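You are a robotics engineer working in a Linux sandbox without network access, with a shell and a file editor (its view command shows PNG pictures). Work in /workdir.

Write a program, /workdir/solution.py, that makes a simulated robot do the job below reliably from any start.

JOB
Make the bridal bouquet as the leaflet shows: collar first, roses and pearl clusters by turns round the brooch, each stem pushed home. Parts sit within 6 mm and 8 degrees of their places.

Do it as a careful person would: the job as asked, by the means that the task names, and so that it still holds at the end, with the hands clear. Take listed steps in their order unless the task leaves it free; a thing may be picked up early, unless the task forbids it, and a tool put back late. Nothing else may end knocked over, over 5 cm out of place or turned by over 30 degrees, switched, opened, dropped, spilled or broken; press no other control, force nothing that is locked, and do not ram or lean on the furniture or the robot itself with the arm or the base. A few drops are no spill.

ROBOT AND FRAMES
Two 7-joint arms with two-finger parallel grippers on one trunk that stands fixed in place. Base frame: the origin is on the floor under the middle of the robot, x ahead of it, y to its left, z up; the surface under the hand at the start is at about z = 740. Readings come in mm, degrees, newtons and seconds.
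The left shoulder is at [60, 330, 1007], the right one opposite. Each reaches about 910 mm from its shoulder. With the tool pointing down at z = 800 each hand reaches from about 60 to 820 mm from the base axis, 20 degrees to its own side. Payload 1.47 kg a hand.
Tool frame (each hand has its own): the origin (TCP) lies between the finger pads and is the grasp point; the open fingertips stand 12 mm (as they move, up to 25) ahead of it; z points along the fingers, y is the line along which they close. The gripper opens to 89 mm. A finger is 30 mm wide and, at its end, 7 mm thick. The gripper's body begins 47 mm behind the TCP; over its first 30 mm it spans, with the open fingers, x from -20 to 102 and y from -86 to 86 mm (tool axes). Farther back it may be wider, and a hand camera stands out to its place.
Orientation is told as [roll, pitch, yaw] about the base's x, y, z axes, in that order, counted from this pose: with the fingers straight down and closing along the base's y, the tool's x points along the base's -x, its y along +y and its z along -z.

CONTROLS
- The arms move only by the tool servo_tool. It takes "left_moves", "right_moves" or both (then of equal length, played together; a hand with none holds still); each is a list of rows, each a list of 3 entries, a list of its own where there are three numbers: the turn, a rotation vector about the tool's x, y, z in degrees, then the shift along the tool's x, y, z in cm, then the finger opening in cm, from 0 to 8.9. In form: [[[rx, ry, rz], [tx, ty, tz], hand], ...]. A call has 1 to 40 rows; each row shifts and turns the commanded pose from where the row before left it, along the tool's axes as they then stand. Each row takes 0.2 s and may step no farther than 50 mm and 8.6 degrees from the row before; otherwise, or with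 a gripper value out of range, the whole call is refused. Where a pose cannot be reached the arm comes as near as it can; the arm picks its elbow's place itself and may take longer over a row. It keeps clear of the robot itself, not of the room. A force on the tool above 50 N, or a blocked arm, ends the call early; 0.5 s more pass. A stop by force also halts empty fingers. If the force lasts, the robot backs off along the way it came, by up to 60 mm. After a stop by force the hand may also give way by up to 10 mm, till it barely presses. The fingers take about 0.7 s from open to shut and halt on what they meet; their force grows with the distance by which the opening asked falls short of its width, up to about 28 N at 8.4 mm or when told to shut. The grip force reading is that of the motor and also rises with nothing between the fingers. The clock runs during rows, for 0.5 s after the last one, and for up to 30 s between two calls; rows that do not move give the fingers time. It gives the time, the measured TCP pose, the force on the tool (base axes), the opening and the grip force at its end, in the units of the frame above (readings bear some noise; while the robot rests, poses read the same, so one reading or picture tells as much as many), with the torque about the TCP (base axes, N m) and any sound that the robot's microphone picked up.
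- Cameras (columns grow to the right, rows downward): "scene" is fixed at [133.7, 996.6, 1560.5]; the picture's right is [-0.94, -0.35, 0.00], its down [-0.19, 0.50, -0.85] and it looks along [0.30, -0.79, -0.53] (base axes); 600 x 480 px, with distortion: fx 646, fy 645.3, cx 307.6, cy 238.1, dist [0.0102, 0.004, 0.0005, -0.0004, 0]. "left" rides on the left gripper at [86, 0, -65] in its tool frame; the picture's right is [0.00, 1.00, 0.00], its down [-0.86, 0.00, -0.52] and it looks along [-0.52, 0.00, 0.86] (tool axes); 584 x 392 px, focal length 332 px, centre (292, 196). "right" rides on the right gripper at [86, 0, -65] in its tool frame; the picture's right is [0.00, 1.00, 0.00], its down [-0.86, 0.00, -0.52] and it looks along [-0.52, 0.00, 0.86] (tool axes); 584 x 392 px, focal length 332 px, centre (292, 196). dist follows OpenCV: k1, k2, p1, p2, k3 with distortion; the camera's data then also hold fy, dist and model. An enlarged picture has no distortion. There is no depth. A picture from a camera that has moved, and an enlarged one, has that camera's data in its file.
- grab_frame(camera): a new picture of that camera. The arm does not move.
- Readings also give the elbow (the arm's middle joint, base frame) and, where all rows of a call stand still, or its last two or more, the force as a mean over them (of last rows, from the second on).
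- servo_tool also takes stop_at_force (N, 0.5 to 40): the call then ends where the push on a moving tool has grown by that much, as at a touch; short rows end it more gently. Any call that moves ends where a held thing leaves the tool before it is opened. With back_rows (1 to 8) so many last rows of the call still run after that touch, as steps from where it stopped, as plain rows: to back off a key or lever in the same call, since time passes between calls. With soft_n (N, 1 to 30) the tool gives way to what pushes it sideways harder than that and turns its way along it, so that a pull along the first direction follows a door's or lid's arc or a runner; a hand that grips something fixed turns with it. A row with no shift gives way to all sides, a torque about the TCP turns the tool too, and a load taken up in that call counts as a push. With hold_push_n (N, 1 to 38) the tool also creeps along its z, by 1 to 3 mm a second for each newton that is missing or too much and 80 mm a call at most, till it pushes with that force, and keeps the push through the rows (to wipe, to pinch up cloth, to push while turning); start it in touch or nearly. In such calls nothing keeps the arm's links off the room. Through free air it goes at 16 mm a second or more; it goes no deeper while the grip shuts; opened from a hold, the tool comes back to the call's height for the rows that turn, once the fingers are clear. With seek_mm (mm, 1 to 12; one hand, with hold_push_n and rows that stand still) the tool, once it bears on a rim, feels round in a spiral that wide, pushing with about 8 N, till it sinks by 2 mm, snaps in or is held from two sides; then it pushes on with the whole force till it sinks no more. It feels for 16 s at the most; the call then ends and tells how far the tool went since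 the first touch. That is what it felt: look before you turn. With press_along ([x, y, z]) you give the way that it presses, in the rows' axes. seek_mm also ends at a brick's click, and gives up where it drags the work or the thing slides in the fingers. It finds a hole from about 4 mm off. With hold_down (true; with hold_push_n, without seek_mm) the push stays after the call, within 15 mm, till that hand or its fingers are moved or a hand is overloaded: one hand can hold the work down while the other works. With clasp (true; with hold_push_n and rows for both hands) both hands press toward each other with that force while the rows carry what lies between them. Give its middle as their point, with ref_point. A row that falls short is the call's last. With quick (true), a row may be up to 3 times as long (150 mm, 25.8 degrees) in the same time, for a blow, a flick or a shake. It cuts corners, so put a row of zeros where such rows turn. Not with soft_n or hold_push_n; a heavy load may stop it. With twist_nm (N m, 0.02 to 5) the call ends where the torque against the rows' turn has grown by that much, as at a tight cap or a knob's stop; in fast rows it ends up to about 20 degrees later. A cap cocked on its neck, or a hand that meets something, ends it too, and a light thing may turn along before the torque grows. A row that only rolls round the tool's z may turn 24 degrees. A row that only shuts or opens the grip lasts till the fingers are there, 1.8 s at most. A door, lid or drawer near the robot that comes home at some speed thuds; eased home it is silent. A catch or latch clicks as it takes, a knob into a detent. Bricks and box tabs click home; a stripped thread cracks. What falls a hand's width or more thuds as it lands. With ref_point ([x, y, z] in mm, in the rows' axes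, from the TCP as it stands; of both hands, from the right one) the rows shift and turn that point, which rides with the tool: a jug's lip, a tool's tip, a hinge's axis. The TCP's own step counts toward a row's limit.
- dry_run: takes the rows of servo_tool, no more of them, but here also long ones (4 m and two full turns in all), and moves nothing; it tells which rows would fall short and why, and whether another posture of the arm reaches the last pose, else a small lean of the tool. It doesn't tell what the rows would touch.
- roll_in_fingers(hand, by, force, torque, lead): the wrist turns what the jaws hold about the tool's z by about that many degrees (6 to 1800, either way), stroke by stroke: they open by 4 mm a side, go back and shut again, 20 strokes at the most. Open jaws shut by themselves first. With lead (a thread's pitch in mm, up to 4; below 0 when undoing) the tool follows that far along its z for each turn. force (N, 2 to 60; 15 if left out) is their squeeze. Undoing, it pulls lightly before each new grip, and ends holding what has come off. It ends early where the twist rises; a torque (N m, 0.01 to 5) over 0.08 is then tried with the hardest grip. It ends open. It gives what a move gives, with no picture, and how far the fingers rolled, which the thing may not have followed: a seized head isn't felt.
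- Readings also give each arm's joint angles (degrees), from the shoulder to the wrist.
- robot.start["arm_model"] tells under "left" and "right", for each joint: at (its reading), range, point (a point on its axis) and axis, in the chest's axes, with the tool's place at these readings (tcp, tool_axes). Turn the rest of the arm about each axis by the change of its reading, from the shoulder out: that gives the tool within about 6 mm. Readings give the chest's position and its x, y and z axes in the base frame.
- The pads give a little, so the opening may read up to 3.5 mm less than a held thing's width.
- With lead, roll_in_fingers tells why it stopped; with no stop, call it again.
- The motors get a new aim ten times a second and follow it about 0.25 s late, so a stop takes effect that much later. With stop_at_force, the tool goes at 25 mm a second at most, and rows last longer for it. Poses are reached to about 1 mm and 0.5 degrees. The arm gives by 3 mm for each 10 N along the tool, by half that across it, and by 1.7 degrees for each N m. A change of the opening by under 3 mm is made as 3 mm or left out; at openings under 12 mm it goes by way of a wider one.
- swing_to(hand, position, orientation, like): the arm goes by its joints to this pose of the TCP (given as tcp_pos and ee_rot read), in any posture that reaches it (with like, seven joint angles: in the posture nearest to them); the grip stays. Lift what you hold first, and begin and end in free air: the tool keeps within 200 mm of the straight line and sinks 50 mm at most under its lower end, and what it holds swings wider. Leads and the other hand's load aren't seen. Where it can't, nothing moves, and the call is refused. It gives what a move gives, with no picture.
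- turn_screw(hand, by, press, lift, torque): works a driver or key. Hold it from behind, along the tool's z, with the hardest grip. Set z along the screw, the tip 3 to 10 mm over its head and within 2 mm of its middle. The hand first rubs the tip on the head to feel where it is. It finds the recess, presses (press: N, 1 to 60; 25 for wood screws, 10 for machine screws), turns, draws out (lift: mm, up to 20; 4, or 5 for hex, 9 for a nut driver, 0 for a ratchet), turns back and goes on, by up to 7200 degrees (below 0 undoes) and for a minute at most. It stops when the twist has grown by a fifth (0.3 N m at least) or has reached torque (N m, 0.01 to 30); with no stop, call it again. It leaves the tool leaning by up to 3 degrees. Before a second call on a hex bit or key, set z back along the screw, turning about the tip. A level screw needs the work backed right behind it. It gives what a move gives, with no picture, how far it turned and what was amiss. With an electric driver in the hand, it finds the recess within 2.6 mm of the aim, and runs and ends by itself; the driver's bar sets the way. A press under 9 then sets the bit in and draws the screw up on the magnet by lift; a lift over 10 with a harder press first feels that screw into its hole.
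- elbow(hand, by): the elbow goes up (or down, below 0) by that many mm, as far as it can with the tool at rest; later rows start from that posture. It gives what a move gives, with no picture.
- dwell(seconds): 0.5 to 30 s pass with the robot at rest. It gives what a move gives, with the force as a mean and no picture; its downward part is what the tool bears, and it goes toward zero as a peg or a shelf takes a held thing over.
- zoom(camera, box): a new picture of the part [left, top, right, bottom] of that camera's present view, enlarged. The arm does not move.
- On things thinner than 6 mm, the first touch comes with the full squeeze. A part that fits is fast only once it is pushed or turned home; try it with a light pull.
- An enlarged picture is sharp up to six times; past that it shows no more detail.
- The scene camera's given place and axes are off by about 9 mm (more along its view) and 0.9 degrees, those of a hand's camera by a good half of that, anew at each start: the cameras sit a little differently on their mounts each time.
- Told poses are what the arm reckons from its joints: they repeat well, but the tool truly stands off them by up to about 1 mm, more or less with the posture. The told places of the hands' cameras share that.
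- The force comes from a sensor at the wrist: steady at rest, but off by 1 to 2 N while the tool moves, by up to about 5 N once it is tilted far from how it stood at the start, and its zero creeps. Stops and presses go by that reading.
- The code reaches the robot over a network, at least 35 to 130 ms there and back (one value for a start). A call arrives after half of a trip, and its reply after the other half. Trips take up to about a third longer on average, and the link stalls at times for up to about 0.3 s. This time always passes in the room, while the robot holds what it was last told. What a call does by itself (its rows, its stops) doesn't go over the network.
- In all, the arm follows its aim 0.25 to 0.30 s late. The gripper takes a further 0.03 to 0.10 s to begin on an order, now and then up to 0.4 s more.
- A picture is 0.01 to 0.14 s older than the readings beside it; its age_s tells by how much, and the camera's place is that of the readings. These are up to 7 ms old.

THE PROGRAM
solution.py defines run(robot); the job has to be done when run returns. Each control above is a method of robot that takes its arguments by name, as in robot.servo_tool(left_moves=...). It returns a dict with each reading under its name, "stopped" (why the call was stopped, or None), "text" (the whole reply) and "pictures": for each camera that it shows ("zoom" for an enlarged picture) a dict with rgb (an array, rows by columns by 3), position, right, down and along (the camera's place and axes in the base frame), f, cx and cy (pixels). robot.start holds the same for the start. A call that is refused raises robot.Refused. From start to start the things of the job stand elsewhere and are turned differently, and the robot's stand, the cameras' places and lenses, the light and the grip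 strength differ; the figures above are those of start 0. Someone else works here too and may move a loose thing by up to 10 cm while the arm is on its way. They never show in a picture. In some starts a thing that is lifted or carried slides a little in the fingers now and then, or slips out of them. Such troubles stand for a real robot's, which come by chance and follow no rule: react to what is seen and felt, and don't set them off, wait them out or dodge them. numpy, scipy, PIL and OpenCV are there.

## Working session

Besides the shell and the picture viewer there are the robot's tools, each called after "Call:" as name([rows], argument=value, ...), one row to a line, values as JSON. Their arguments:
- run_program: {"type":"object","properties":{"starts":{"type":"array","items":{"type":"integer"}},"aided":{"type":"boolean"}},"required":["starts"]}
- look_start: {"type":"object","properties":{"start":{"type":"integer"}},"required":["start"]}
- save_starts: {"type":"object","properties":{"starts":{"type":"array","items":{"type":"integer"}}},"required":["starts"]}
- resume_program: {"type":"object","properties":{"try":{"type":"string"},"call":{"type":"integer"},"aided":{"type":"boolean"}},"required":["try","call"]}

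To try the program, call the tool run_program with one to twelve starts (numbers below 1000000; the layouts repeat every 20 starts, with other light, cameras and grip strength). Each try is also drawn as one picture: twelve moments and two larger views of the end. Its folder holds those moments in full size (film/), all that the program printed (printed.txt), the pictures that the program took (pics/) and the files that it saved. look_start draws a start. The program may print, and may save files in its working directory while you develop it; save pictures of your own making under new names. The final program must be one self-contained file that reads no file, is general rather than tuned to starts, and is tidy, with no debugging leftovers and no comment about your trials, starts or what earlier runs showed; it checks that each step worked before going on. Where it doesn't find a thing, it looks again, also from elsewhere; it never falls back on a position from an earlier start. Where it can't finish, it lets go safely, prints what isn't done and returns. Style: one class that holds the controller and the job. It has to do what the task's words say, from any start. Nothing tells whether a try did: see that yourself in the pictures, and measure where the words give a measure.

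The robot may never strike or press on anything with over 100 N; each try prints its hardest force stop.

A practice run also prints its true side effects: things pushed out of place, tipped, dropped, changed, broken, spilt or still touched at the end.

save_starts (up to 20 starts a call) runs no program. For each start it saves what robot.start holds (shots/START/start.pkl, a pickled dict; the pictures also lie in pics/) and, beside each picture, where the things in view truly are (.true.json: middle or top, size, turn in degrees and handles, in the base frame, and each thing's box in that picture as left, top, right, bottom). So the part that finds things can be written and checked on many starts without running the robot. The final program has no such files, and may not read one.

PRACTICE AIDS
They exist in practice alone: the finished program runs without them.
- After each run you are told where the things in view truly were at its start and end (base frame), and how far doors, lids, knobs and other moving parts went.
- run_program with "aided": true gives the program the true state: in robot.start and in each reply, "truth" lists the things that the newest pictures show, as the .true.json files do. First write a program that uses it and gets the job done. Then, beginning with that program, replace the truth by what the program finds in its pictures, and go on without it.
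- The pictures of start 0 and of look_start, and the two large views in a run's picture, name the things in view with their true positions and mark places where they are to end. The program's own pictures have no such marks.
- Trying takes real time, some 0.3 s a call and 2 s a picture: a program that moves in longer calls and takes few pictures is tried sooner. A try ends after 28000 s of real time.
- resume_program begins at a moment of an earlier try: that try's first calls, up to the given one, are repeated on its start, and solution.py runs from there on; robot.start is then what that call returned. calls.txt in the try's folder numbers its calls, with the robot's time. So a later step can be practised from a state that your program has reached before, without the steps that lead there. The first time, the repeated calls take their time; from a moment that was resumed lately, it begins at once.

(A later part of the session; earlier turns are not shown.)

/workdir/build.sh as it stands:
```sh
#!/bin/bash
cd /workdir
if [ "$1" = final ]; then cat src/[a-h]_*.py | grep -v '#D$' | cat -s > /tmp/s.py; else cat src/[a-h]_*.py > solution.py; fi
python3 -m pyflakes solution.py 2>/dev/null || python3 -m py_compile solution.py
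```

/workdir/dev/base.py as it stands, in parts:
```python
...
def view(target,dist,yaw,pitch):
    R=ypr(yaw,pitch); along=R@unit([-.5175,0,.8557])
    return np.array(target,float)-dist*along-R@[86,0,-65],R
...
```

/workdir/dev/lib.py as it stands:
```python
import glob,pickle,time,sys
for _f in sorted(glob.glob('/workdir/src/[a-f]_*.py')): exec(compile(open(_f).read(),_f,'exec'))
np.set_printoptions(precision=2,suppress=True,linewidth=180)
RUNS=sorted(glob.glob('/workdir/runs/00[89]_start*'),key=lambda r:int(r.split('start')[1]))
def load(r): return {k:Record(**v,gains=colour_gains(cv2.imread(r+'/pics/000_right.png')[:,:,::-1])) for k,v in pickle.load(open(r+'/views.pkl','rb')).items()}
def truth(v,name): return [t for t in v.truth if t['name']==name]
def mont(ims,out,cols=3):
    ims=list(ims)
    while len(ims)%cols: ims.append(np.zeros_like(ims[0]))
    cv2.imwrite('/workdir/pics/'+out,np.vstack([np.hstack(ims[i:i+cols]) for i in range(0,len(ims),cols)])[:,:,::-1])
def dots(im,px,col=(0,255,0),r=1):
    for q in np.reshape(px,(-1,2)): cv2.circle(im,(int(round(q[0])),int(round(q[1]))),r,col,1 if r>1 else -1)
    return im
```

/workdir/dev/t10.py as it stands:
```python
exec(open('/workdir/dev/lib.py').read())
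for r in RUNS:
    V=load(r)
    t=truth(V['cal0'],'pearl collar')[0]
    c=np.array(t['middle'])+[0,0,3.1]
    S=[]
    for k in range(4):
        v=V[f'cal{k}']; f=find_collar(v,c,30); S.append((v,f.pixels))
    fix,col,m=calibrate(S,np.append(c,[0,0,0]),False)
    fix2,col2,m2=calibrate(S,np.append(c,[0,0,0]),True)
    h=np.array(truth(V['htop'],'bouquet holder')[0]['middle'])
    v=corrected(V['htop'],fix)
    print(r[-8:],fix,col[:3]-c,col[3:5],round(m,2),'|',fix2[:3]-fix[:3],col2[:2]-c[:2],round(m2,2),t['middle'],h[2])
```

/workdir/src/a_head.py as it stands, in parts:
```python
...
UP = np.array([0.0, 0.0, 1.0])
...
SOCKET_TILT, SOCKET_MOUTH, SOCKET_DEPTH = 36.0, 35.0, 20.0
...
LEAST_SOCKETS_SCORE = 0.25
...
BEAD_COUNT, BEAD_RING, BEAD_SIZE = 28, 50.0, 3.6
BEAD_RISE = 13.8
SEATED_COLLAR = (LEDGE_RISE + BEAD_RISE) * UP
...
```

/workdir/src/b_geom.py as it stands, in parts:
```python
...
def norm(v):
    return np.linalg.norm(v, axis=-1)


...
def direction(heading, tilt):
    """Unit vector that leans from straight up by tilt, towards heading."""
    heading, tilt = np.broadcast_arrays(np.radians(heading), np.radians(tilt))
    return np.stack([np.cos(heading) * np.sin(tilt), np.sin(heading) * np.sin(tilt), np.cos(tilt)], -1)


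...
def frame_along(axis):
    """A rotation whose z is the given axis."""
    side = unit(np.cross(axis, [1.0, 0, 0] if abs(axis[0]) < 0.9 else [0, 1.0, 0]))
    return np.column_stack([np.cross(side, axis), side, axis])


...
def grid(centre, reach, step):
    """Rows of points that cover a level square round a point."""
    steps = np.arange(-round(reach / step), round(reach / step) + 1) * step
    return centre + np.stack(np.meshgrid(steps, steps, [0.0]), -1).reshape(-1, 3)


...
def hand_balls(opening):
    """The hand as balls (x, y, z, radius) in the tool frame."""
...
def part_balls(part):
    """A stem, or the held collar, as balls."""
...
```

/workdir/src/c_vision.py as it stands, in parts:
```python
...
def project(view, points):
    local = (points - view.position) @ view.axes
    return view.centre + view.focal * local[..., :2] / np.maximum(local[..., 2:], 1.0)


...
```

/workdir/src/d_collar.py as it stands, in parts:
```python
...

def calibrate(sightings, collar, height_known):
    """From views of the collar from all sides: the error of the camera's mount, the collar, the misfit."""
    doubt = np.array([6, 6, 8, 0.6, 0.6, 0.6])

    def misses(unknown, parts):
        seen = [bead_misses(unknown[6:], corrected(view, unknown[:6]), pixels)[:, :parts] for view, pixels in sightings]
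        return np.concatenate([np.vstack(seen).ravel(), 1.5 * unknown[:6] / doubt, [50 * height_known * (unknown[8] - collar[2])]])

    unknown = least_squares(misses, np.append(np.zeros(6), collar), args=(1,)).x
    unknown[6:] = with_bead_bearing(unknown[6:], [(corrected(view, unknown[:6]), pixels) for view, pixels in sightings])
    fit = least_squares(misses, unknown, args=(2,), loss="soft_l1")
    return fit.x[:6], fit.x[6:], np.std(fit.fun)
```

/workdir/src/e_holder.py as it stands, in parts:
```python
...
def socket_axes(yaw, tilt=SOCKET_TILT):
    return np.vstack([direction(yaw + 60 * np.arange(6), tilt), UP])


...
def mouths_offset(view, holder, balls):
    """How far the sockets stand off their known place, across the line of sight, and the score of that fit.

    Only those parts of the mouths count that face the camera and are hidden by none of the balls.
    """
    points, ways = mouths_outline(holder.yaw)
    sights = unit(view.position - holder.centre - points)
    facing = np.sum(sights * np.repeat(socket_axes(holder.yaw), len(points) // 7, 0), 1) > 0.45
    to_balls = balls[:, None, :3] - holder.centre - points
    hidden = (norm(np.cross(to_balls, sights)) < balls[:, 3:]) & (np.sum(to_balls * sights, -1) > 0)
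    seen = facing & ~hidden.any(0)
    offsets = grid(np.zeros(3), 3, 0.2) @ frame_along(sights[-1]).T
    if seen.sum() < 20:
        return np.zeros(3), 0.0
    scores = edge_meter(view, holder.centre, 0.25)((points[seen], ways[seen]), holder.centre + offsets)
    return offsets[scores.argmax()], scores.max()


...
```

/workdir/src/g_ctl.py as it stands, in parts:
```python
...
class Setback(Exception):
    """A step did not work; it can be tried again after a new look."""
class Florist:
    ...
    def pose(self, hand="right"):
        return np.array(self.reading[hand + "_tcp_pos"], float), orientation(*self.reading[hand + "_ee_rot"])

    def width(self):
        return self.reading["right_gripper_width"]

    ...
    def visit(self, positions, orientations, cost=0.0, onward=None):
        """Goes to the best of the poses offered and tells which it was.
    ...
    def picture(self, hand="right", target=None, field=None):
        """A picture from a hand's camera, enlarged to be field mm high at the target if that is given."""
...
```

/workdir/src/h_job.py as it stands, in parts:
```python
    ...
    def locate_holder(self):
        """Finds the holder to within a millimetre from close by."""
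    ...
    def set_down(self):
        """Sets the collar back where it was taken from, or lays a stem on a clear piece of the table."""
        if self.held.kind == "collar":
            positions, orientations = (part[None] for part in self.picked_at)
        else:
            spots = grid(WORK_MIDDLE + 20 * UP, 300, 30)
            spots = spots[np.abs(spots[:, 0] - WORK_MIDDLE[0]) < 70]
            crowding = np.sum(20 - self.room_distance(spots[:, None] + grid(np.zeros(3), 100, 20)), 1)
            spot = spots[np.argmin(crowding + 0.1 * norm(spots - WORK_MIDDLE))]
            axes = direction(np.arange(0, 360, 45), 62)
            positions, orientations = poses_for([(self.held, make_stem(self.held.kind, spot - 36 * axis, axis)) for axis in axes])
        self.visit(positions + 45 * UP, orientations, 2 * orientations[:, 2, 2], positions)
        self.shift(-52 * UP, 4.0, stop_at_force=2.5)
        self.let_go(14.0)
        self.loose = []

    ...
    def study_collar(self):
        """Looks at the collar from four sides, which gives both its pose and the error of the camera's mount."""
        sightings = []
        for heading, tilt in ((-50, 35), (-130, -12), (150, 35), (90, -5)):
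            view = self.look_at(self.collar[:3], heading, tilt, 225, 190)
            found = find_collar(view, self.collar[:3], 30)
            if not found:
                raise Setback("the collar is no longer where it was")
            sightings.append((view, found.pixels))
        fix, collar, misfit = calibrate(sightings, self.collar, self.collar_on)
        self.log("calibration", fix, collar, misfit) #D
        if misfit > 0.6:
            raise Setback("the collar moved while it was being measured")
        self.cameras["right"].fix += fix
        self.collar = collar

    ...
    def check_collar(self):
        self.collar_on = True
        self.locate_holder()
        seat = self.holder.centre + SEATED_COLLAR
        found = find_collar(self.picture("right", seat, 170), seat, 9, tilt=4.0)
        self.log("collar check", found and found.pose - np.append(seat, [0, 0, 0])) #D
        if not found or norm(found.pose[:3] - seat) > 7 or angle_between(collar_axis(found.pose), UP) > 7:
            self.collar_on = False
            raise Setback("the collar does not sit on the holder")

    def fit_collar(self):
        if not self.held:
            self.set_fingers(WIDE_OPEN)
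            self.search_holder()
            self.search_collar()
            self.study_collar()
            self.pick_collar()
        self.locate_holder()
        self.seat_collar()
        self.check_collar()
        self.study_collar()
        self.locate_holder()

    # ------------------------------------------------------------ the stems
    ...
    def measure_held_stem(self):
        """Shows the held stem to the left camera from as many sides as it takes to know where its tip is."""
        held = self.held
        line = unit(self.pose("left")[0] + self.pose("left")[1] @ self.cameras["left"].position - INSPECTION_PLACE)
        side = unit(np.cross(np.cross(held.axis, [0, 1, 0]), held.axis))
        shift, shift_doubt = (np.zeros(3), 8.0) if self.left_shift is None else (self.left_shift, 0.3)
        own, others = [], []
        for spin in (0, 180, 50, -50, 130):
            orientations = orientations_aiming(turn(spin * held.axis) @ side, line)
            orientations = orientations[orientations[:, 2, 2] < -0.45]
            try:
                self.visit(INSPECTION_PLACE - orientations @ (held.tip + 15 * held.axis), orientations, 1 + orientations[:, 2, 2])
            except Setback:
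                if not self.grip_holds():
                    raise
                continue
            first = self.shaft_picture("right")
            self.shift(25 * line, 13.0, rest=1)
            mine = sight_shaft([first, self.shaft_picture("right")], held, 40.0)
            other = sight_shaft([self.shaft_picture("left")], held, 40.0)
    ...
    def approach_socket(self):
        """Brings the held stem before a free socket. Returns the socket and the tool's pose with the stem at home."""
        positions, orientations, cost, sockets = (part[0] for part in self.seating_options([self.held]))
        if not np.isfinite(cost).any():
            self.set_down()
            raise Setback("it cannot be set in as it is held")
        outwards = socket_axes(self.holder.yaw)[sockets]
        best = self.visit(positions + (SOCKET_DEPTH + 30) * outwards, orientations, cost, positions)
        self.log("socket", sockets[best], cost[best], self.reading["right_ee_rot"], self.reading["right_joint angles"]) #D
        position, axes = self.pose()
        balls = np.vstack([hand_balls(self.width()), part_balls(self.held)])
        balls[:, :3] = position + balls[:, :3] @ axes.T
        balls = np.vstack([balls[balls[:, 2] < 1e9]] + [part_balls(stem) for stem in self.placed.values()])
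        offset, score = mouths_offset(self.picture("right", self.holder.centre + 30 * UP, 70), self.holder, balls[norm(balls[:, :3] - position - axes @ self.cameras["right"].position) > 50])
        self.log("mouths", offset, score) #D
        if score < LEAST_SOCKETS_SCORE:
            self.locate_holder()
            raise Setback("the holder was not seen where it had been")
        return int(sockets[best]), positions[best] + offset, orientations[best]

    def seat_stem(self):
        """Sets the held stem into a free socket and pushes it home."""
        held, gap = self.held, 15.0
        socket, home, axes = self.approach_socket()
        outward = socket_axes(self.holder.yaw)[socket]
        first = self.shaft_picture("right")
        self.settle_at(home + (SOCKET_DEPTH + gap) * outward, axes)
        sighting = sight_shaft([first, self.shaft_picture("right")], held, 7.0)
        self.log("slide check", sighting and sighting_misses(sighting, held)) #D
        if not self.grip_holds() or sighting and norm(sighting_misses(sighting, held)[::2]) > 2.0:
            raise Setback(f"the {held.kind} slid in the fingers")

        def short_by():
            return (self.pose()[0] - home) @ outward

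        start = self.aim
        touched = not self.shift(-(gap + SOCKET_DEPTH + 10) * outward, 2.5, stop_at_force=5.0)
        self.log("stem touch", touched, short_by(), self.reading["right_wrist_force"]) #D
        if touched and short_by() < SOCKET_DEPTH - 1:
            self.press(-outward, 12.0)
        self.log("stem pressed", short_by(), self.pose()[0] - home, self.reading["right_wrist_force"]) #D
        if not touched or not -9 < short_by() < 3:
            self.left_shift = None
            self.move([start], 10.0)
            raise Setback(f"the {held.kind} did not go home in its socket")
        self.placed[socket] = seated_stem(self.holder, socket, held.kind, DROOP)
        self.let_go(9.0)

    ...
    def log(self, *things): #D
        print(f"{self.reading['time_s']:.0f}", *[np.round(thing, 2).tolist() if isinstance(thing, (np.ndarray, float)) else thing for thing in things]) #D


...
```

```bash
cd /workdir && sed -i "s/'middle'/'centre'/g" dev/t10.py && python3 dev/t10.py
```

```text
9_start0 [-0.03  1.9  12.43 -0.11  0.06  0.04] [-0.55 -0.34 -0.72] [-0.09  0.04] 0.17 | [-0.01  0.17 -0.77] [-0.61 -0.32] 0.25 [513.0, -366.0, 761.0] 799.0
8_start1 [-1.07 -0.43  5.85 -0.35  0.17  0.12] [-1.13 -0.98 -0.63] [12.75  6.24] 0.16 | [-0.01  0.26 -0.61] [-1.2  -0.94] 0.23 [524.0, -471.0, 758.0] 799.0
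9_start2 [ 1.24 -0.64  0.1  -0.16 -0.06  0.03] [-1.33 -0.38 -0.14] [0.23 0.26] 0.18 | [-0.02  0.03 -0.16] [-1.33 -0.36] 0.18 [410.0, -468.0, 761.0] 799.0
9_start3 [ 1.94 -4.48 -2.15 -0.3   0.11 -0.12] [ 1.11 -0.32 -0.82] [-0.03  0.18] 0.29 | [ 0.    0.32 -0.88] [ 1.05 -0.29] 0.36 [425.0, -515.0, 761.0] 799.0
9_start5 [-3.41  2.81 -0.78 -0.25 -0.21 -0.06] [-1.88  0.03 -0.89] [0.19 0.21] 0.14 | [ 0.01  0.27 -0.93] [-1.96  0.05] 0.28 [547.0, -477.0, 761.0] 799.0
9_start7 [  0.34  -1.73 -15.64  -0.15   0.01  -0.08] [-0.04  0.35 -1.26] [0.04 0.04] 0.23 | [ 0.    0.48 -1.34] [-0.14  0.39] 0.41 [460.0, -385.0, 761.0] 799.0
9_start8 [ 0.39 -0.52 11.28 -0.23  0.11  0.01] [ 0.26 -1.75 -1.87] [19.46 -6.12] 0.19 | [-0.2   0.28 -1.88] [ 0.15 -1.57] 0.54 [537.0, -473.0, 761.0] 799.0
_start11 [-4.19  0.54 -5.1  -0.25  0.03  0.  ] [ 0.62 -0.32 -2.13] [15.34 -4.01] 0.14 | [-0.46  1.75 -2.27] [ 0.79 -0.11] 0.62 [377.0, -384.0, 759.0] 799.0
_start12 [ 1.75 -0.29 -7.4  -0.22  0.24  0.04] [-0.06  1.27 -2.44] [ 0.13 -0.03] 0.18 | [-0.03  1.02 -2.69] [-0.12  1.35] 0.72 [421.0, -306.0, 761.0] 799.0
_start13 [-4.95  1.18 -6.55 -0.39 -0.17 -0.16] [ 0.91 -0.27 -1.1 ] [15.47 -1.78] 0.23 | [-0.08 -0.2  -1.17] [ 0.92 -0.16] 0.39 [374.0, -497.0, 759.0] 799.0
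_start14 [-0.18  0.6  -8.16  0.16  0.04  0.03] [ 0.47 -0.01 -1.43] [-0.24  0.11] 0.15 | [-0.11  0.27 -1.46] [0.43 0.14] 0.43 [407.0, -495.0, 761.0] 799.0
_start15 [-5.75  4.97 -6.96 -0.38 -0.    0.01] [-0.99  0.5  -0.93] [-0.09  0.06] 0.18 | [-0.08  0.26 -0.98] [-0.96  0.56] 0.33 [361.0, -371.0, 761.0] 799.0
_start16 [-2.41 -3.02  9.67 -0.04  0.15  0.15] [-0.11 -0.43 -1.35] [13.8   2.79] 0.21 | [-0.12  0.79 -1.22] [-0.26 -0.33] 0.42 [590.0, -512.0, 758.0] 799.0
_start18 [ 3.09 -1.22 10.68  0.14  0.21  0.05] [ 0.19 -0.57 -1.45] [ 0.02 -0.09] 0.21 | [ 0.01  0.38 -1.55] [ 0.07 -0.53] 0.44 [517.0, -313.0, 761.0] 799.0
```

```bash
cd /workdir && python3 - <<'E'
p='src/d_collar.py'; s=open(p).read()
s=s.replace("def calibrate(sightings, collar, height_known):","def calibrate(sightings, collar):")
s=s.replace("return np.concatenate([np.vstack(seen).ravel(), 1.5 * unknown[:6] / doubt, [50 * height_known * (unknown[8] - collar[2])]])","return np.append(np.vstack(seen), 1.5 * unknown[:6] / doubt)")
open(p,'w').write(s)
p='src/a_head.py'; s=open(p).read()
s=s.replace("BEAD_RISE = 13.8","BEAD_RISE = 13.0")
open(p,'w').write(s)
p='src/e_holder.py'; s=open(p).read()
s=s.replace('''    seen = facing & ~hidden.any(0)
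    offsets = grid(np.zeros(3), 3, 0.2) @ frame_along(sights[-1]).T
    if seen.sum() < 20:
        return np.zeros(3), 0.0
''','''    pixels = project(view, holder.centre + points)
    seen = facing & ~hidden.any(0) & np.all((pixels > 15) & (pixels < np.array(view.rgb.shape[1::-1]) - 15), 1)
    if seen.sum() < 36:
        return np.zeros(3), 0.0
    offsets = grid(np.zeros(3), 3, 0.2) @ frame_along(sights[-1]).T
''')
s=s.replace("that face the camera and are hidden by none of the balls","that face the camera and that none of the balls hides")
open(p,'w').write(s)
p='src/h_job.py'; s=open(p).read()
s=s.replace("calibrate(sightings, self.collar, self.collar_on)","calibrate(sightings, self.collar)")
s=s.replace('''        self.check_collar()
        self.study_collar()
        self.locate_holder()
''','''        self.check_collar()
''')
s=s.replace('''            raise Setback("the collar does not sit on the holder")
''','''            raise Setback("the collar does not sit on the holder")
        # The beads tell the holder's height, as the arm reckons it, better than the sockets do.
        self.holder.centre[2] += found.pose[2] - seat[2]
''')
s=s.replace("norm(found.pose[:3] - seat) > 7","norm(found.pose[:3] - seat) > 5")
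s=s.replace('''        for spin in (0, 180, 50, -50, 130):
''','''        for spin, lean in ((0, 0), (180, 0), (180, 35), (180, -35), (50, 0), (0, 35), (0, -35)):
''')
s=s.replace('''orientations, 1 + orientations[:, 2, 2])''','''orientations,
                           5 * orientations[:, :, 2] @ direction(0, lean))''')
a=s.index('        outwards = socket_axes'); b=s.index('    def seat_stem')
s=s[:a]+'''        before = positions + (SOCKET_DEPTH + 30) * socket_axes(self.holder.yaw)[sockets]
        best = self.visit(before, orientations, cost, positions)
        self.log("socket", sockets[best], cost[best], self.reading["right_ee_rot"], self.reading["right_joint angles"]) #D
        position, axes = self.pose()
        balls = np.vstack([hand_balls(self.width()), part_balls(self.held)])
        balls = [np.append(position + axes @ ball[:3], ball[3]) for ball in balls if ball[2] > -30]
        balls = np.vstack(balls + [part_balls(stem) for stem in self.placed.values()])
        offset, score = mouths_offset(self.picture("right", self.holder.centre + 30 * UP, 70), self.holder, balls)
        self.log("mouths", offset, score) #D
        if score < LEAST_SOCKETS_SCORE:
            known = self.holder
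            self.locate_holder()
            offset = self.holder.centre - known.centre
            if norm(offset) > 3 or abs(self.holder.yaw - known.yaw) > 2:
                raise Setback("the holder was moved")
            self.visit(before[[best]], orientations[[best]])
        return int(sockets[best]), positions[best] + offset, orientations[best]

'''+s[b:]
open(p,'w').write(s)
E
./build.sh
```

```text
(no output)
```

Call:
run_program(starts=[12,4])

```text
start 12: the program ran to its end; ended at 436 s after 344 calls; force stops 0; side effects: none; picture: runs/014_start12/film.png
truly, at the start (base frame, mm): bouquet holder middle [460.0, -78.0, 799.0], turned 60.0 degrees; pearl collar middle [421.0, -306.0, 761.0], turned -161.0 degrees; satin rose middle [394.0, 180.0, 788.0], turned -90.0 degrees; pearl cluster middle [319.0, 116.0, 791.0], turned -90.0 degrees; satin rose middle [394.0, 50.0, 788.0], turned -90.0 degrees; pearl cluster middle [394.0, 115.0, 791.0], turned -90.0 degrees; satin rose middle [302.0, 7.0, 751.0], turned -65.0 degrees; pearl cluster middle [319.0, 181.0, 791.0], turned -90.0 degrees; diamond brooch middle [472.0, 114.0, 797.0], turned -90.0 degrees; stem stand middle [395.0, 115.0, 753.0], turned -90.0 degrees; bouquet leaflet middle [709.0, 106.0, 873.0], turned -104.0 degrees; collar stand middle [450.0, -381.0, 745.0], turned -114.0 degrees
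truly, at the end (base frame, mm): bouquet holder middle [460.0, -78.0, 799.0], turned 60.0 degrees; pearl collar middle [461.0, -77.0, 839.0], turned -131.0 degrees; satin rose middle [477.0, -47.0, 867.0], turned -148.0 degrees; pearl cluster middle [442.0, -110.0, 870.0], turned 135.0 degrees; satin rose middle [478.0, -108.0, 867.0], turned -106.0 degrees; pearl cluster middle [441.0, -46.0, 870.0], turned -54.0 degrees; satin rose middle [425.0, -77.0, 868.0], turned -59.0 degrees; pearl cluster middle [497.0, -78.0, 870.0], turned -141.0 degrees; diamond brooch middle [462.0, -76.0, 889.0], turned -45.0 degrees; stem stand middle [395.0, 115.0, 753.0], turned -90.0 degrees; bouquet leaflet middle [709.0, 106.0, 873.0], turned -104.0 degrees; collar stand middle [450.0, -381.0, 745.0], turned -114.0 degrees
6 0.45 [0.15, -0.37, 0.0]
271   check 0 {3: 0.64, 5: 0.57, 1: 0.55, 2: 0.42}
271 pick options pearl cluster [319.0, 117.0, 818.0] 2034 0.18
282 grip [0.0, 0.0, 11.0] [0.41, -0.0, 0.91] 0.18 [0.0, -24.2, -74.9]
282 before grip 0.71 [-1.0, 0.0, 0.0]
286 gripped pearl cluster 33.2 [0.3, 0.3, 0.2]
293 held stem 0 1 1 [29.65, 2.0, 76.99] [0.87, 0.27, 11.02] [-2.76, -0.71, -3.38] 0.35 0.57
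304 socket 4 0.08 [-40.0, -22.0, 160.0] [17.7, -10.8, -13.1, 141.8, 50.8, 60.3, 1.9]
304 mouths [0.39, 0.37, 0.48] 0.48
307 slide check [-0.82, -0.38, -0.46]
311 stem touch True 1.42 [0.7, -0.3, 0.1]
312 stem pressed 1.22 [0.74, -1.95, 0.55] [-3.4, -5.4, 7.4]
322 holder [460.75, -76.23, 821.42] -0.18 0.5 [0.67, 0.28, 0.0]
324   check 0 {3: 0.63, 5: 0.57, 1: 0.53, 2: 0.45, 4: 0.52}
324 pick options pearl cluster [319.0, 183.0, 818.0] 1842 0.41
334 grip [0.0, 0.0, 11.0] [-0.0, -0.21, 0.98] 0.44 [11.8, -0.1, -29.9]
334 before grip 0.66 [-1.5, -0.5, 0.0]
338 gripped pearl cluster 35.6 [0.4, 0.5, -0.1]
344 held stem 0 1 1 [-2.89, -15.51, 81.79] [-0.93, 0.67, 11.66] [-2.78, -0.71, -3.4] 0.15 0.55
348 socket 0 0.14 [-22.9, 1.1, -90.9] [26.1, 35.2, -4.2, 71.3, 12.2, 94.4, -68.4]
348 mouths [-0.68, 0.23, 0.36] 0.51
352 slide check [-0.73, -0.22, 0.25]
356 stem touch True 0.72 [1.9, 0.2, -1.1]
357 stem pressed 0.59 [-0.26, -0.53, 0.92] [6.5, -0.2, 10.3]
365 holder [460.08, -76.1, 821.42] -0.01 0.49 [-0.67, 0.12, 0.0]
367   check 0 {3: 0.59, 5: 0.6, 1: 0.52, 2: 0.43, 4: 0.51, 0: 0.42}
367 pick options brooch [472.0, 115.5, 843.0] 320 0.01
374 grip [0.0, 0.0, 11.0] [-0.21, -0.0, 0.98] 0.03 [0.2, 11.9, -15.1]
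374 before grip 0.59 [-6.5, 0.5, 0.0]
Setback with the brooch: the brooch is no longer where it was.
385   stem brooch [470.5, 115.5, 843.0] [0.0, 0.0, 1.0] 0.72
385 pick options brooch [470.5, 115.5, 843.0] 324 0.01
390 grip [0.0, 0.0, 11.0] [0.21, -0.0, 0.98] 0.03 [0.2, -11.8, -74.9]
390 before grip 0.9 [-0.5, 3.5, 0.0]
395 gripped brooch 36.0 [0.3, 0.2, 0.2]
402 held stem 0 1 1 [17.75, -0.99, 107.46] [-6.61, 0.36, 13.58] [-2.77, -0.72, -3.37] 1.1 0.54
405 socket 6 0.01 [0.0, -14.1, -28.5] [12.0, -5.3, 26.4, 120.6, -12.4, 59.1, -107.2]
405 mouths [0.35, -0.51, 0.37] 0.63
408 slide check [-0.14, -0.08, 0.98]
412 stem touch True 0.93 [1.0, 1.0, 1.4]
414 stem pressed 0.73 [1.64, -0.21, 0.73] [-0.4, -0.7, 12.6]
427   check 35 {3: 0.58, 5: 0.88, 1: 0.01, 2: 0.7, 4: 0.51, 0: 0.77, 6: 0.84}
436   check 35 {3: 0.91, 5: 0.04, 1: 0.89, 2: 0.46, 4: 0.73, 0: 0.76, 6: 0.73}
The bouquet is made.

start 4: the program ran to its end; ended at 444 s after 344 calls; force stops 0; side effects: none; picture: runs/014_start4/film.png
truly, at the start (base frame, mm): bouquet holder middle [418.0, -116.0, 799.0], turned -66.0 degrees; pearl collar middle [438.0, -403.0, 761.0], turned -178.0 degrees; satin rose middle [396.0, 152.0, 788.0], turned -91.0 degrees; pearl cluster middle [320.0, 87.0, 791.0], turned -91.0 degrees; satin rose middle [395.0, 22.0, 788.0], turned -91.0 degrees; pearl cluster middle [395.0, 87.0, 791.0], turned -91.0 degrees; satin rose middle [320.0, 21.0, 788.0], turned -91.0 degrees; pearl cluster middle [321.0, 153.0, 791.0], turned -91.0 degrees; diamond brooch middle [474.0, 85.0, 797.0], turned -91.0 degrees; stem stand middle [397.0, 87.0, 753.0], turned -91.0 degrees; collar stand middle [458.0, -347.0, 745.0], turned -102.0 degrees; bouquet leaflet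 middle [704.0, 105.0, 873.0], turned -98.0 degrees
truly, at the end (base frame, mm): bouquet holder middle [418.0, -116.0, 799.0], turned -66.0 degrees; pearl collar middle [419.0, -115.0, 839.0], turned -148.0 degrees; satin rose middle [383.0, -113.0, 867.0], turned -170.0 degrees; pearl cluster middle [455.0, -120.0, 870.0], turned -127.0 degrees; satin rose middle [432.0, -148.0, 868.0], turned 87.0 degrees; pearl cluster middle [403.0, -82.0, 870.0], turned 132.0 degrees; satin rose middle [438.0, -87.0, 867.0], turned -77.0 degrees; pearl cluster middle [397.0, -146.0, 870.0], turned 104.0 degrees; diamond brooch middle [420.0, -116.0, 890.0], turned -61.0 degrees; stem stand middle [397.0, 87.0, 753.0], turned -91.0 degrees; collar stand middle [458.0, -347.0, 745.0], turned -102.0 degrees; bouquet leaflet middle [704.0, 105.0, 873.0], turned -98.0 degrees
57, 3: 0.67, 2: 0.51}
260 pick options pearl cluster [319.72, 86.9, 818.0] 2053 0.14
269 grip [0.0, 0.0, 11.0] [-0.21, -0.0, 0.98] 0.17 [0.2, 12.4, -44.5]
269 before grip 0.47 [-1.0, 1.5, 0.0]
274 gripped pearl cluster 33.3 [0.3, 0.1, 0.0]
279 held stem 0 1 1 [-17.37, 1.68, 79.48] [-0.32, 0.29, 9.54] [5.95, -0.07, 2.23] 0.24 0.53
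284 socket 0 0.11 [-38.4, 15.2, -98.1] [-1.3, 31.4, 17.2, 84.2, 17.5, 96.9, -74.0]
284 mouths [-0.31, 0.07, 0.24] 0.59
287 slide check [-0.42, 0.04, 1.01]
291 stem touch True 1.2 [1.7, -0.7, -0.3]
293 stem pressed 1.01 [0.38, -0.31, 0.96] [7.2, -0.9, 10.3]
300 holder [417.68, -115.6, 823.03] -5.87 0.52 [0.02, 0.06, 0.0]
302   check 0 {5: 0.59, 1: 0.57, 3: 0.69, 2: 0.47, 0: 0.46}
302 pick options pearl cluster [321.22, 152.9, 818.0] 1972 0.26
312 grip [0.0, 0.0, 11.0] [0.59, -0.0, 0.81] 0.26 [0.0, -36.3, -59.8]
312 before grip 0.75 [0.5, -2.0, 0.0]
316 gripped pearl cluster 33.9 [-0.3, 1.4, 0.2]
324 held stem 0 1 1 [44.18, 1.41, 65.61] [3.42, 0.55, 6.26] [5.96, -0.07, 2.22] 0.79 0.59
335 socket 4 0.4 [-41.6, -27.5, 166.4] [-15.5, -14.7, 12.0, 145.3, 50.1, 76.3, -5.1]
335 mouths [0.0, 0.0, 0.0] 0.0
339 holder [417.29, -115.75, 823.03] -5.76 0.54 [-0.4, -0.15, 0.0]
344 slide check [-0.57, -0.26, -0.24]
348 stem touch True 1.0 [0.7, -0.7, -0.1]
350 stem pressed 0.47 [0.31, -1.11, 0.06] [-5.1, -6.1, 9.0]
358 holder [417.23, -115.83, 823.03] -5.7 0.52 [-0.05, -0.08, 0.0]
360   check 0 {5: 0.57, 1: 0.54, 3: 0.65, 2: 0.44, 0: 0.41, 4: 0.52}
360 pick options brooch [472.72, 83.9, 843.0] 322 0.01
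367 grip [0.0, 0.0, 11.0] [-0.21, -0.0, 0.98] 0.03 [0.0, 12.1, -45.4]
367 before grip 0.6 [0.0, 6.5, 0.0]
Setback with the brooch: the brooch is no longer where it was.
393   stem brooch [472.55, 84.73, 843.0] [0.0, 0.0, 1.0] 0.84
393 pick options brooch [472.55, 84.73, 843.0] 323 0.01
401 grip [0.0, 0.0, 11.0] [0.21, -0.0, 0.98] 0.03 [-0.2, -12.0, -44.8]
401 before grip 0.9 [-3.0, 3.0, 0.0]
405 gripped brooch 35.5 [-0.1, 0.6, 0.0]
411 held stem 0 1 1 [18.05, 0.61, 105.27] [-6.38, 0.53, 11.39] [5.98, -0.07, 2.24] 1.06 0.54
413 socket 6 0.03 [-0.3, -14.7, -14.9] [45.0, -19.0, -6.6, 134.7, -17.0, 56.6, -118.1]
413 mouths [0.51, 0.45, 0.25] 0.68
417 slide check [0.6, 0.82, 0.65]
420 stem touch True 1.0 [-0.3, 0.8, 0.1]
422 stem pressed 0.9 [1.23, 0.64, 0.9] [-0.7, -0.5, 10.6]
436   check 35 {5: 0.71, 1: 0.01, 3: 0.8, 2: 0.79, 0: 0.81, 4: 0.51, 6: 0.82}
444   check 35 {5: 0.12, 1: 0.84, 3: 0.74, 2: 0.53, 0: 0.78, 4: 0.74, 6: 0.69}
The bouquet is made.
```

View /workdir/runs/014_start12/film.png

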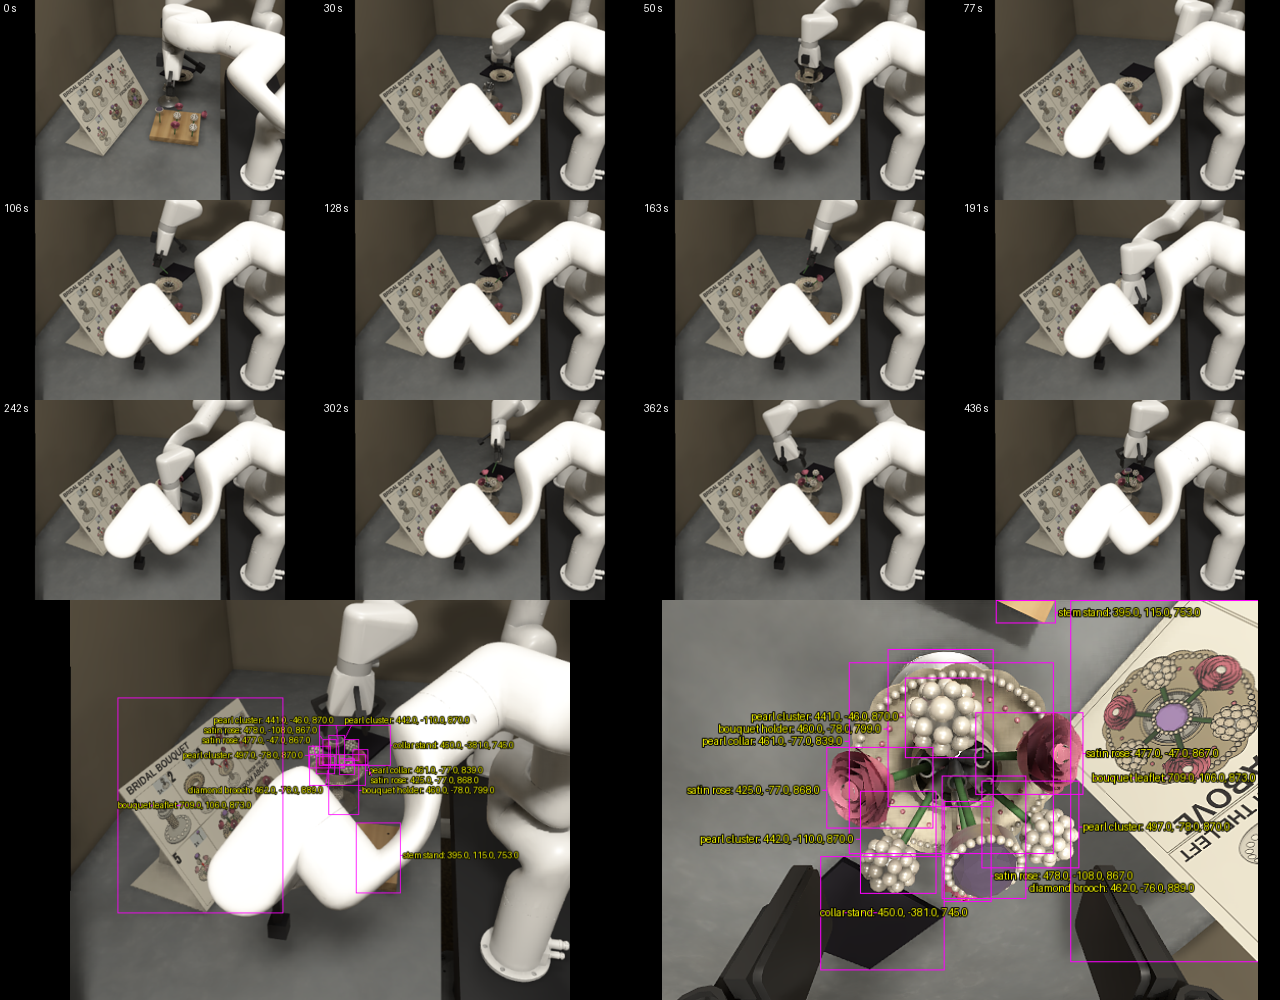

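```bash
cd /workdir && cp solution.py dev/sol_first_success.py; grep -hE "Setback|held stem|mouths|slide|touch|pressed|collar" runs/014_start12/printed.txt | cut -c1-140 | head -40;  grep -hE "Setback|held stem|mouths|slide|touch|pressed|collar" runs/014_start4/printed.txt | cut -c1-140 | head -36; ls -la runs/014_start4/dump.pkl; df -h . | tail -1
```

```text
34 collar before grip [0.26, 0.18, 0.13, -0.2, -0.11, -0.09] 28
39 gripped collar 58.8 [0.1, -0.2, 0.2]
46 held collar [-0.04, 0.2, 18.9] [0.0, 0.0, -1.0] 22
54 collar touch True [-0.72, -0.56, -1.4] [0.2, -0.4, 1.0]
56 collar pressed [0.58, 0.24, -1.5] [-0.9, -1.5, 8.9]
61 collar check [0.86, 0.11, -1.88, 0.36, -0.1, -2.19]
108 held stem 0 1 1 [63.31, 16.06, 47.61] [-0.56, 0.05, 16.08] [-3.96, 0.08, -1.61] 0.5 4.61
115 held stem 180 2 2 [62.77, 15.8, 49.2] [-0.76, -0.18, 16.99] [-3.05, 0.6, -2.56] 1.15 1.49
119 held stem 180 3 3 [62.63, 15.75, 49.92] [-0.82, -0.13, 17.51] [-2.82, -0.71, -3.42] 1.57 0.67
121 mouths [0.0, 0.0, 0.0] 0.0
129 slide check [-0.27, -0.02, -0.12]
133 stem touch True 0.85 [0.1, -0.2, 1.3]
135 stem pressed 0.4 [0.48, 0.17, 0.84] [-7.1, -1.9, 10.9]
164 held stem 0 1 1 [-16.05, 1.68, 82.87] [-0.59, 0.3, 11.53] [-2.84, -0.71, -3.45] 0.22 0.52
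168 mouths [0.0, 0.0, 0.0] 0.57
172 slide check [-0.56, -0.64, 0.82]
176 stem touch True 1.14 [1.1, -0.7, 0.0]
178 stem pressed 0.97 [1.07, -0.24, 0.65] [1.0, -6.0, 9.5]
204 held stem 0 1 1 [-16.9, 1.39, 82.62] [-1.57, 0.37, 11.26] [-2.84, -0.71, -3.44] 0.26 0.53
208 mouths [0.0, -0.1, 0.17] 0.54
212 slide check [-0.66, 0.41, 0.51]
216 stem touch True 0.36 [1.2, -0.1, 0.1]
218 stem pressed 0.22 [-0.42, 0.3, 0.23] [4.9, 5.4, 9.4]
248 held stem 0 1 1 [-19.18, 2.39, 80.98] [-2.56, 0.19, 10.96] [-2.81, -0.71, -3.42] 0.43 0.53
252 mouths [-0.16, -0.76, 0.27] 0.61
255 slide check [-1.09, 0.25, -0.44]
259 stem touch True 0.67 [0.4, 1.1, -0.5]
260 stem pressed 0.54 [0.13, 1.6, -0.29] [-3.6, 5.3, 10.3]
293 held stem 0 1 1 [29.65, 2.0, 76.99] [0.87, 0.27, 11.02] [-2.76, -0.71, -3.38] 0.35 0.57
304 mouths [0.39, 0.37, 0.48] 0.48
307 slide check [-0.82, -0.38, -0.46]
311 stem touch True 1.42 [0.7, -0.3, 0.1]
312 stem pressed 1.22 [0.74, -1.95, 0.55] [-3.4, -5.4, 7.4]
344 held stem 0 1 1 [-2.89, -15.51, 81.79] [-0.93, 0.67, 11.66] [-2.78, -0.71, -3.4] 0.15 0.55
348 mouths [-0.68, 0.23, 0.36] 0.51
352 slide check [-0.73, -0.22, 0.25]
356 stem touch True 0.72 [1.9, 0.2, -1.1]
357 stem pressed 0.59 [-0.26, -0.53, 0.92] [6.5, -0.2, 10.3]
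Setback with the brooch: the brooch is no longer where it was.
402 held stem 0 1 1 [17.75, -0.99, 107.46] [-6.61, 0.36, 13.58] [-2.77, -0.72, -3.37] 1.1 0.54
38 collar before grip [-0.26, 0.59, -0.07, -0.39, -0.05, -0.15] 28
43 gripped collar 58.2 [-0.3, 0.1, 0.2]
50 held collar [-0.57, 0.35, 18.46] [0.0, 0.0, -1.0] 21
58 collar touch True [0.49, 0.16, -0.16] [0.2, 0.2, 0.4]
59 collar pressed [0.99, 0.56, -0.26] [-2.7, -1.6, 10.1]
65 collar check [0.91, 0.36, -0.27, 0.44, 0.02, 6.18]
102 held stem 0 1 1 [-1.78, 1.12, 82.55] [0.13, 0.45, 9.58] [5.69, -0.09, 2.42] 0.71 2.47
110 held stem 180 2 2 [-1.79, 0.85, 82.79] [-0.38, 0.36, 9.8] [5.94, -0.07, 2.24] 0.77 0.35
112 mouths [0.17, 0.19, 0.12] 0.63
115 slide check [-0.12, 0.04, 0.14]
119 stem touch True 1.02 [0.7, -1.3, -0.5]
120 stem pressed 0.7 [1.26, -0.37, 0.24] [1.0, -8.1, 9.2]
149 held stem 0 1 1 [-14.47, 2.46, 81.71] [1.09, 0.39, 10.42] [5.92, -0.07, 2.21] 0.18 0.52
152 mouths [0.2, 0.11, -0.17] 0.54
156 slide check [-0.44, 0.29, 0.87]
160 stem touch True 0.8 [1.5, 0.4, 0.1]
161 stem pressed 0.65 [0.05, 0.57, 0.45] [4.3, 4.5, 10.5]
190 held stem 0 1 1 [28.7, 1.78, 77.22] [-0.16, 0.36, 10.18] [5.94, -0.07, 2.23] 0.15 0.57
196 mouths [0.19, -0.31, 0.26] 0.61
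198 slide check [-0.23, -0.11, 0.21]
202 stem touch True 0.87 [0.5, 0.0, 1.4]
204 stem pressed 0.89 [-0.33, 1.62, 0.75] [-5.1, 0.1, 8.3]
237 held stem 0 1 1 [-11.11, 0.69, 81.49] [2.75, 0.73, 10.83] [5.92, -0.06, 2.2] 0.46 0.52
240 mouths [0.5, 0.18, 0.28] 0.67
243 slide check [-0.69, -0.08, 0.2]
247 stem touch True 0.75 [0.2, 1.9, 0.7]
249 stem pressed 0.47 [-0.45, 0.88, -0.14] [-2.6, 5.6, 10.2]
279 held stem 0 1 1 [-17.37, 1.68, 79.48] [-0.32, 0.29, 9.54] [5.95, -0.07, 2.23] 0.24 0.53
284 mouths [-0.31, 0.07, 0.24] 0.59
287 slide check [-0.42, 0.04, 1.01]
291 stem touch True 1.2 [1.7, -0.7, -0.3]
293 stem pressed 1.01 [0.38, -0.31, 0.96] [7.2, -0.9, 10.3]
324 held stem 0 1 1 [44.18, 1.41, 65.61] [3.42, 0.55, 6.26] [5.96, -0.07, 2.22] 0.79 0.59
335 mouths [0.0, 0.0, 0.0] 0.0
344 slide check [-0.57, -0.26, -0.24]
348 stem touch True 1.0 [0.7, -0.7, -0.1]
-rw-r--r-- 1 agent agent 61187691 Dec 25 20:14 runs/014_start4/dump.pkl
/dev/vda        252G  2.2G   79G   3% /
```

```bash
cd /workdir && ls pics | head -50; ls runs/003*/pics | head -30
```

```text
a.png
b.png
b1_174.png
b2_234.png
b3_174.png
b3_234.png
b4_174.png
b5_294.png
m.png
m007_0.png
m007_1.png
m2.png
o0.png
o1.png
o3.png
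o5.png
scenes0.png
scenes12.png
scenes18.png
scenes6.png
000_left.json
000_left.png
000_right.json
000_right.png
000_scene.json
000_scene.png
004_zoom.json
004_zoom.png
006_zoom.json
006_zoom.png
008_zoom.json
008_zoom.png
011_zoom.json
011_zoom.png
013_zoom.json
013_zoom.png
015_zoom.json
015_zoom.png
018_zoom.json
018_zoom.png
021_zoom.json
021_zoom.png
025_zoom.json
025_zoom.png
027_zoom.json
027_zoom.png
030_zoom.json
030_zoom.png
032_zoom.json
032_zoom.png
```

View /workdir/pics/a.png

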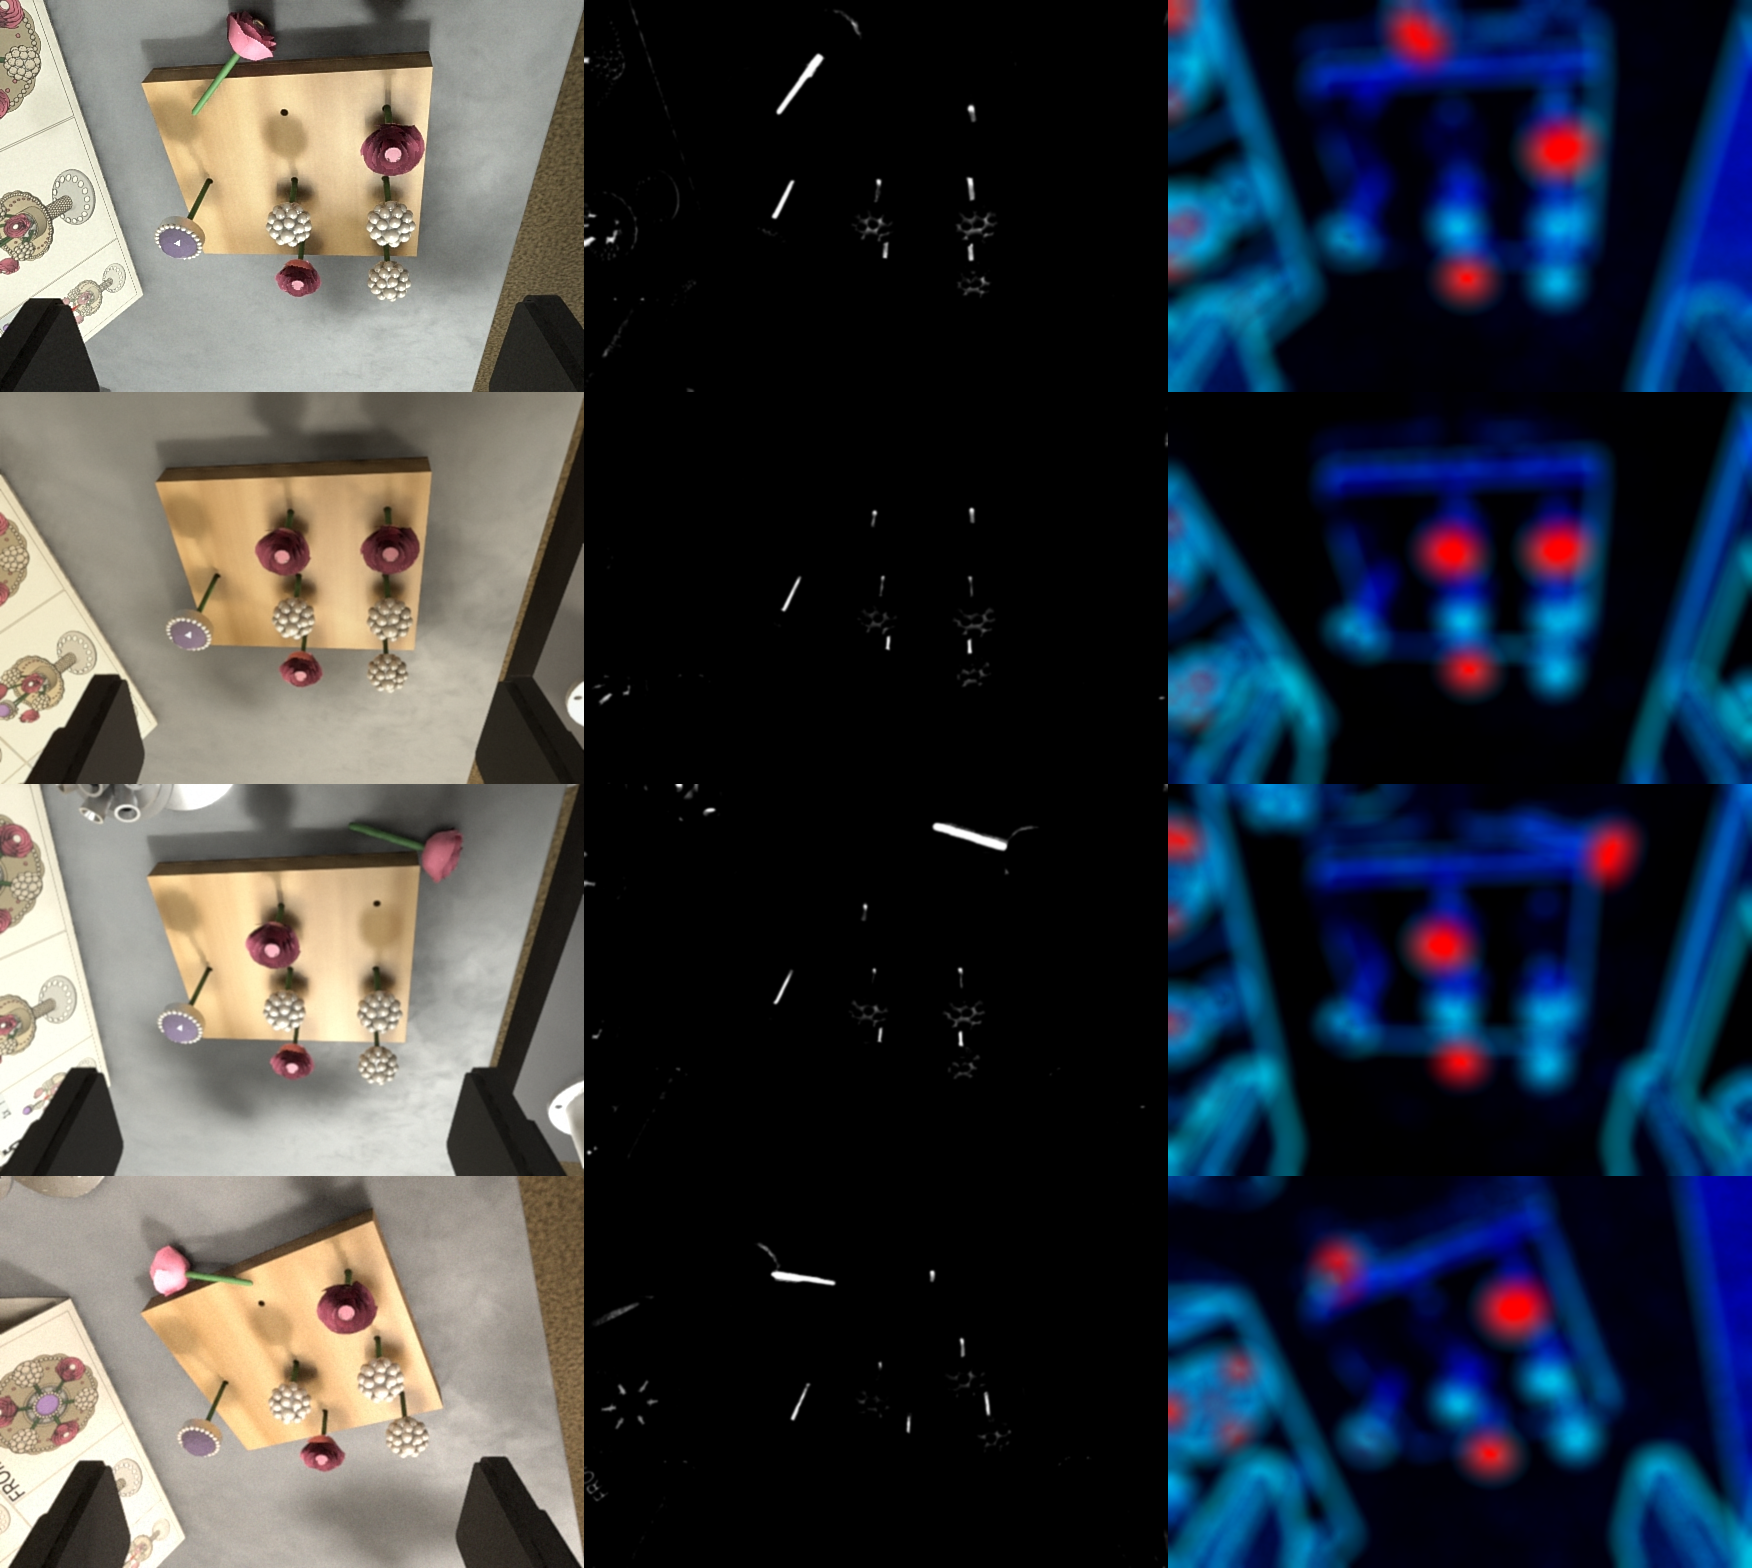

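```bash
cd /workdir && python3 - <<'E'
import cv2,glob,numpy as np
fs=sorted(glob.glob('runs/003*/pics/*_zoom.png'))
print(len(fs))
ims=[cv2.resize(cv2.imread(f),(584,392)) for f in fs[:12]]
cv2.imwrite('pics/m.png',np.vstack([np.hstack(ims[i:i+3]) for i in range(0,12,3)]))
E
```

```text
24
```

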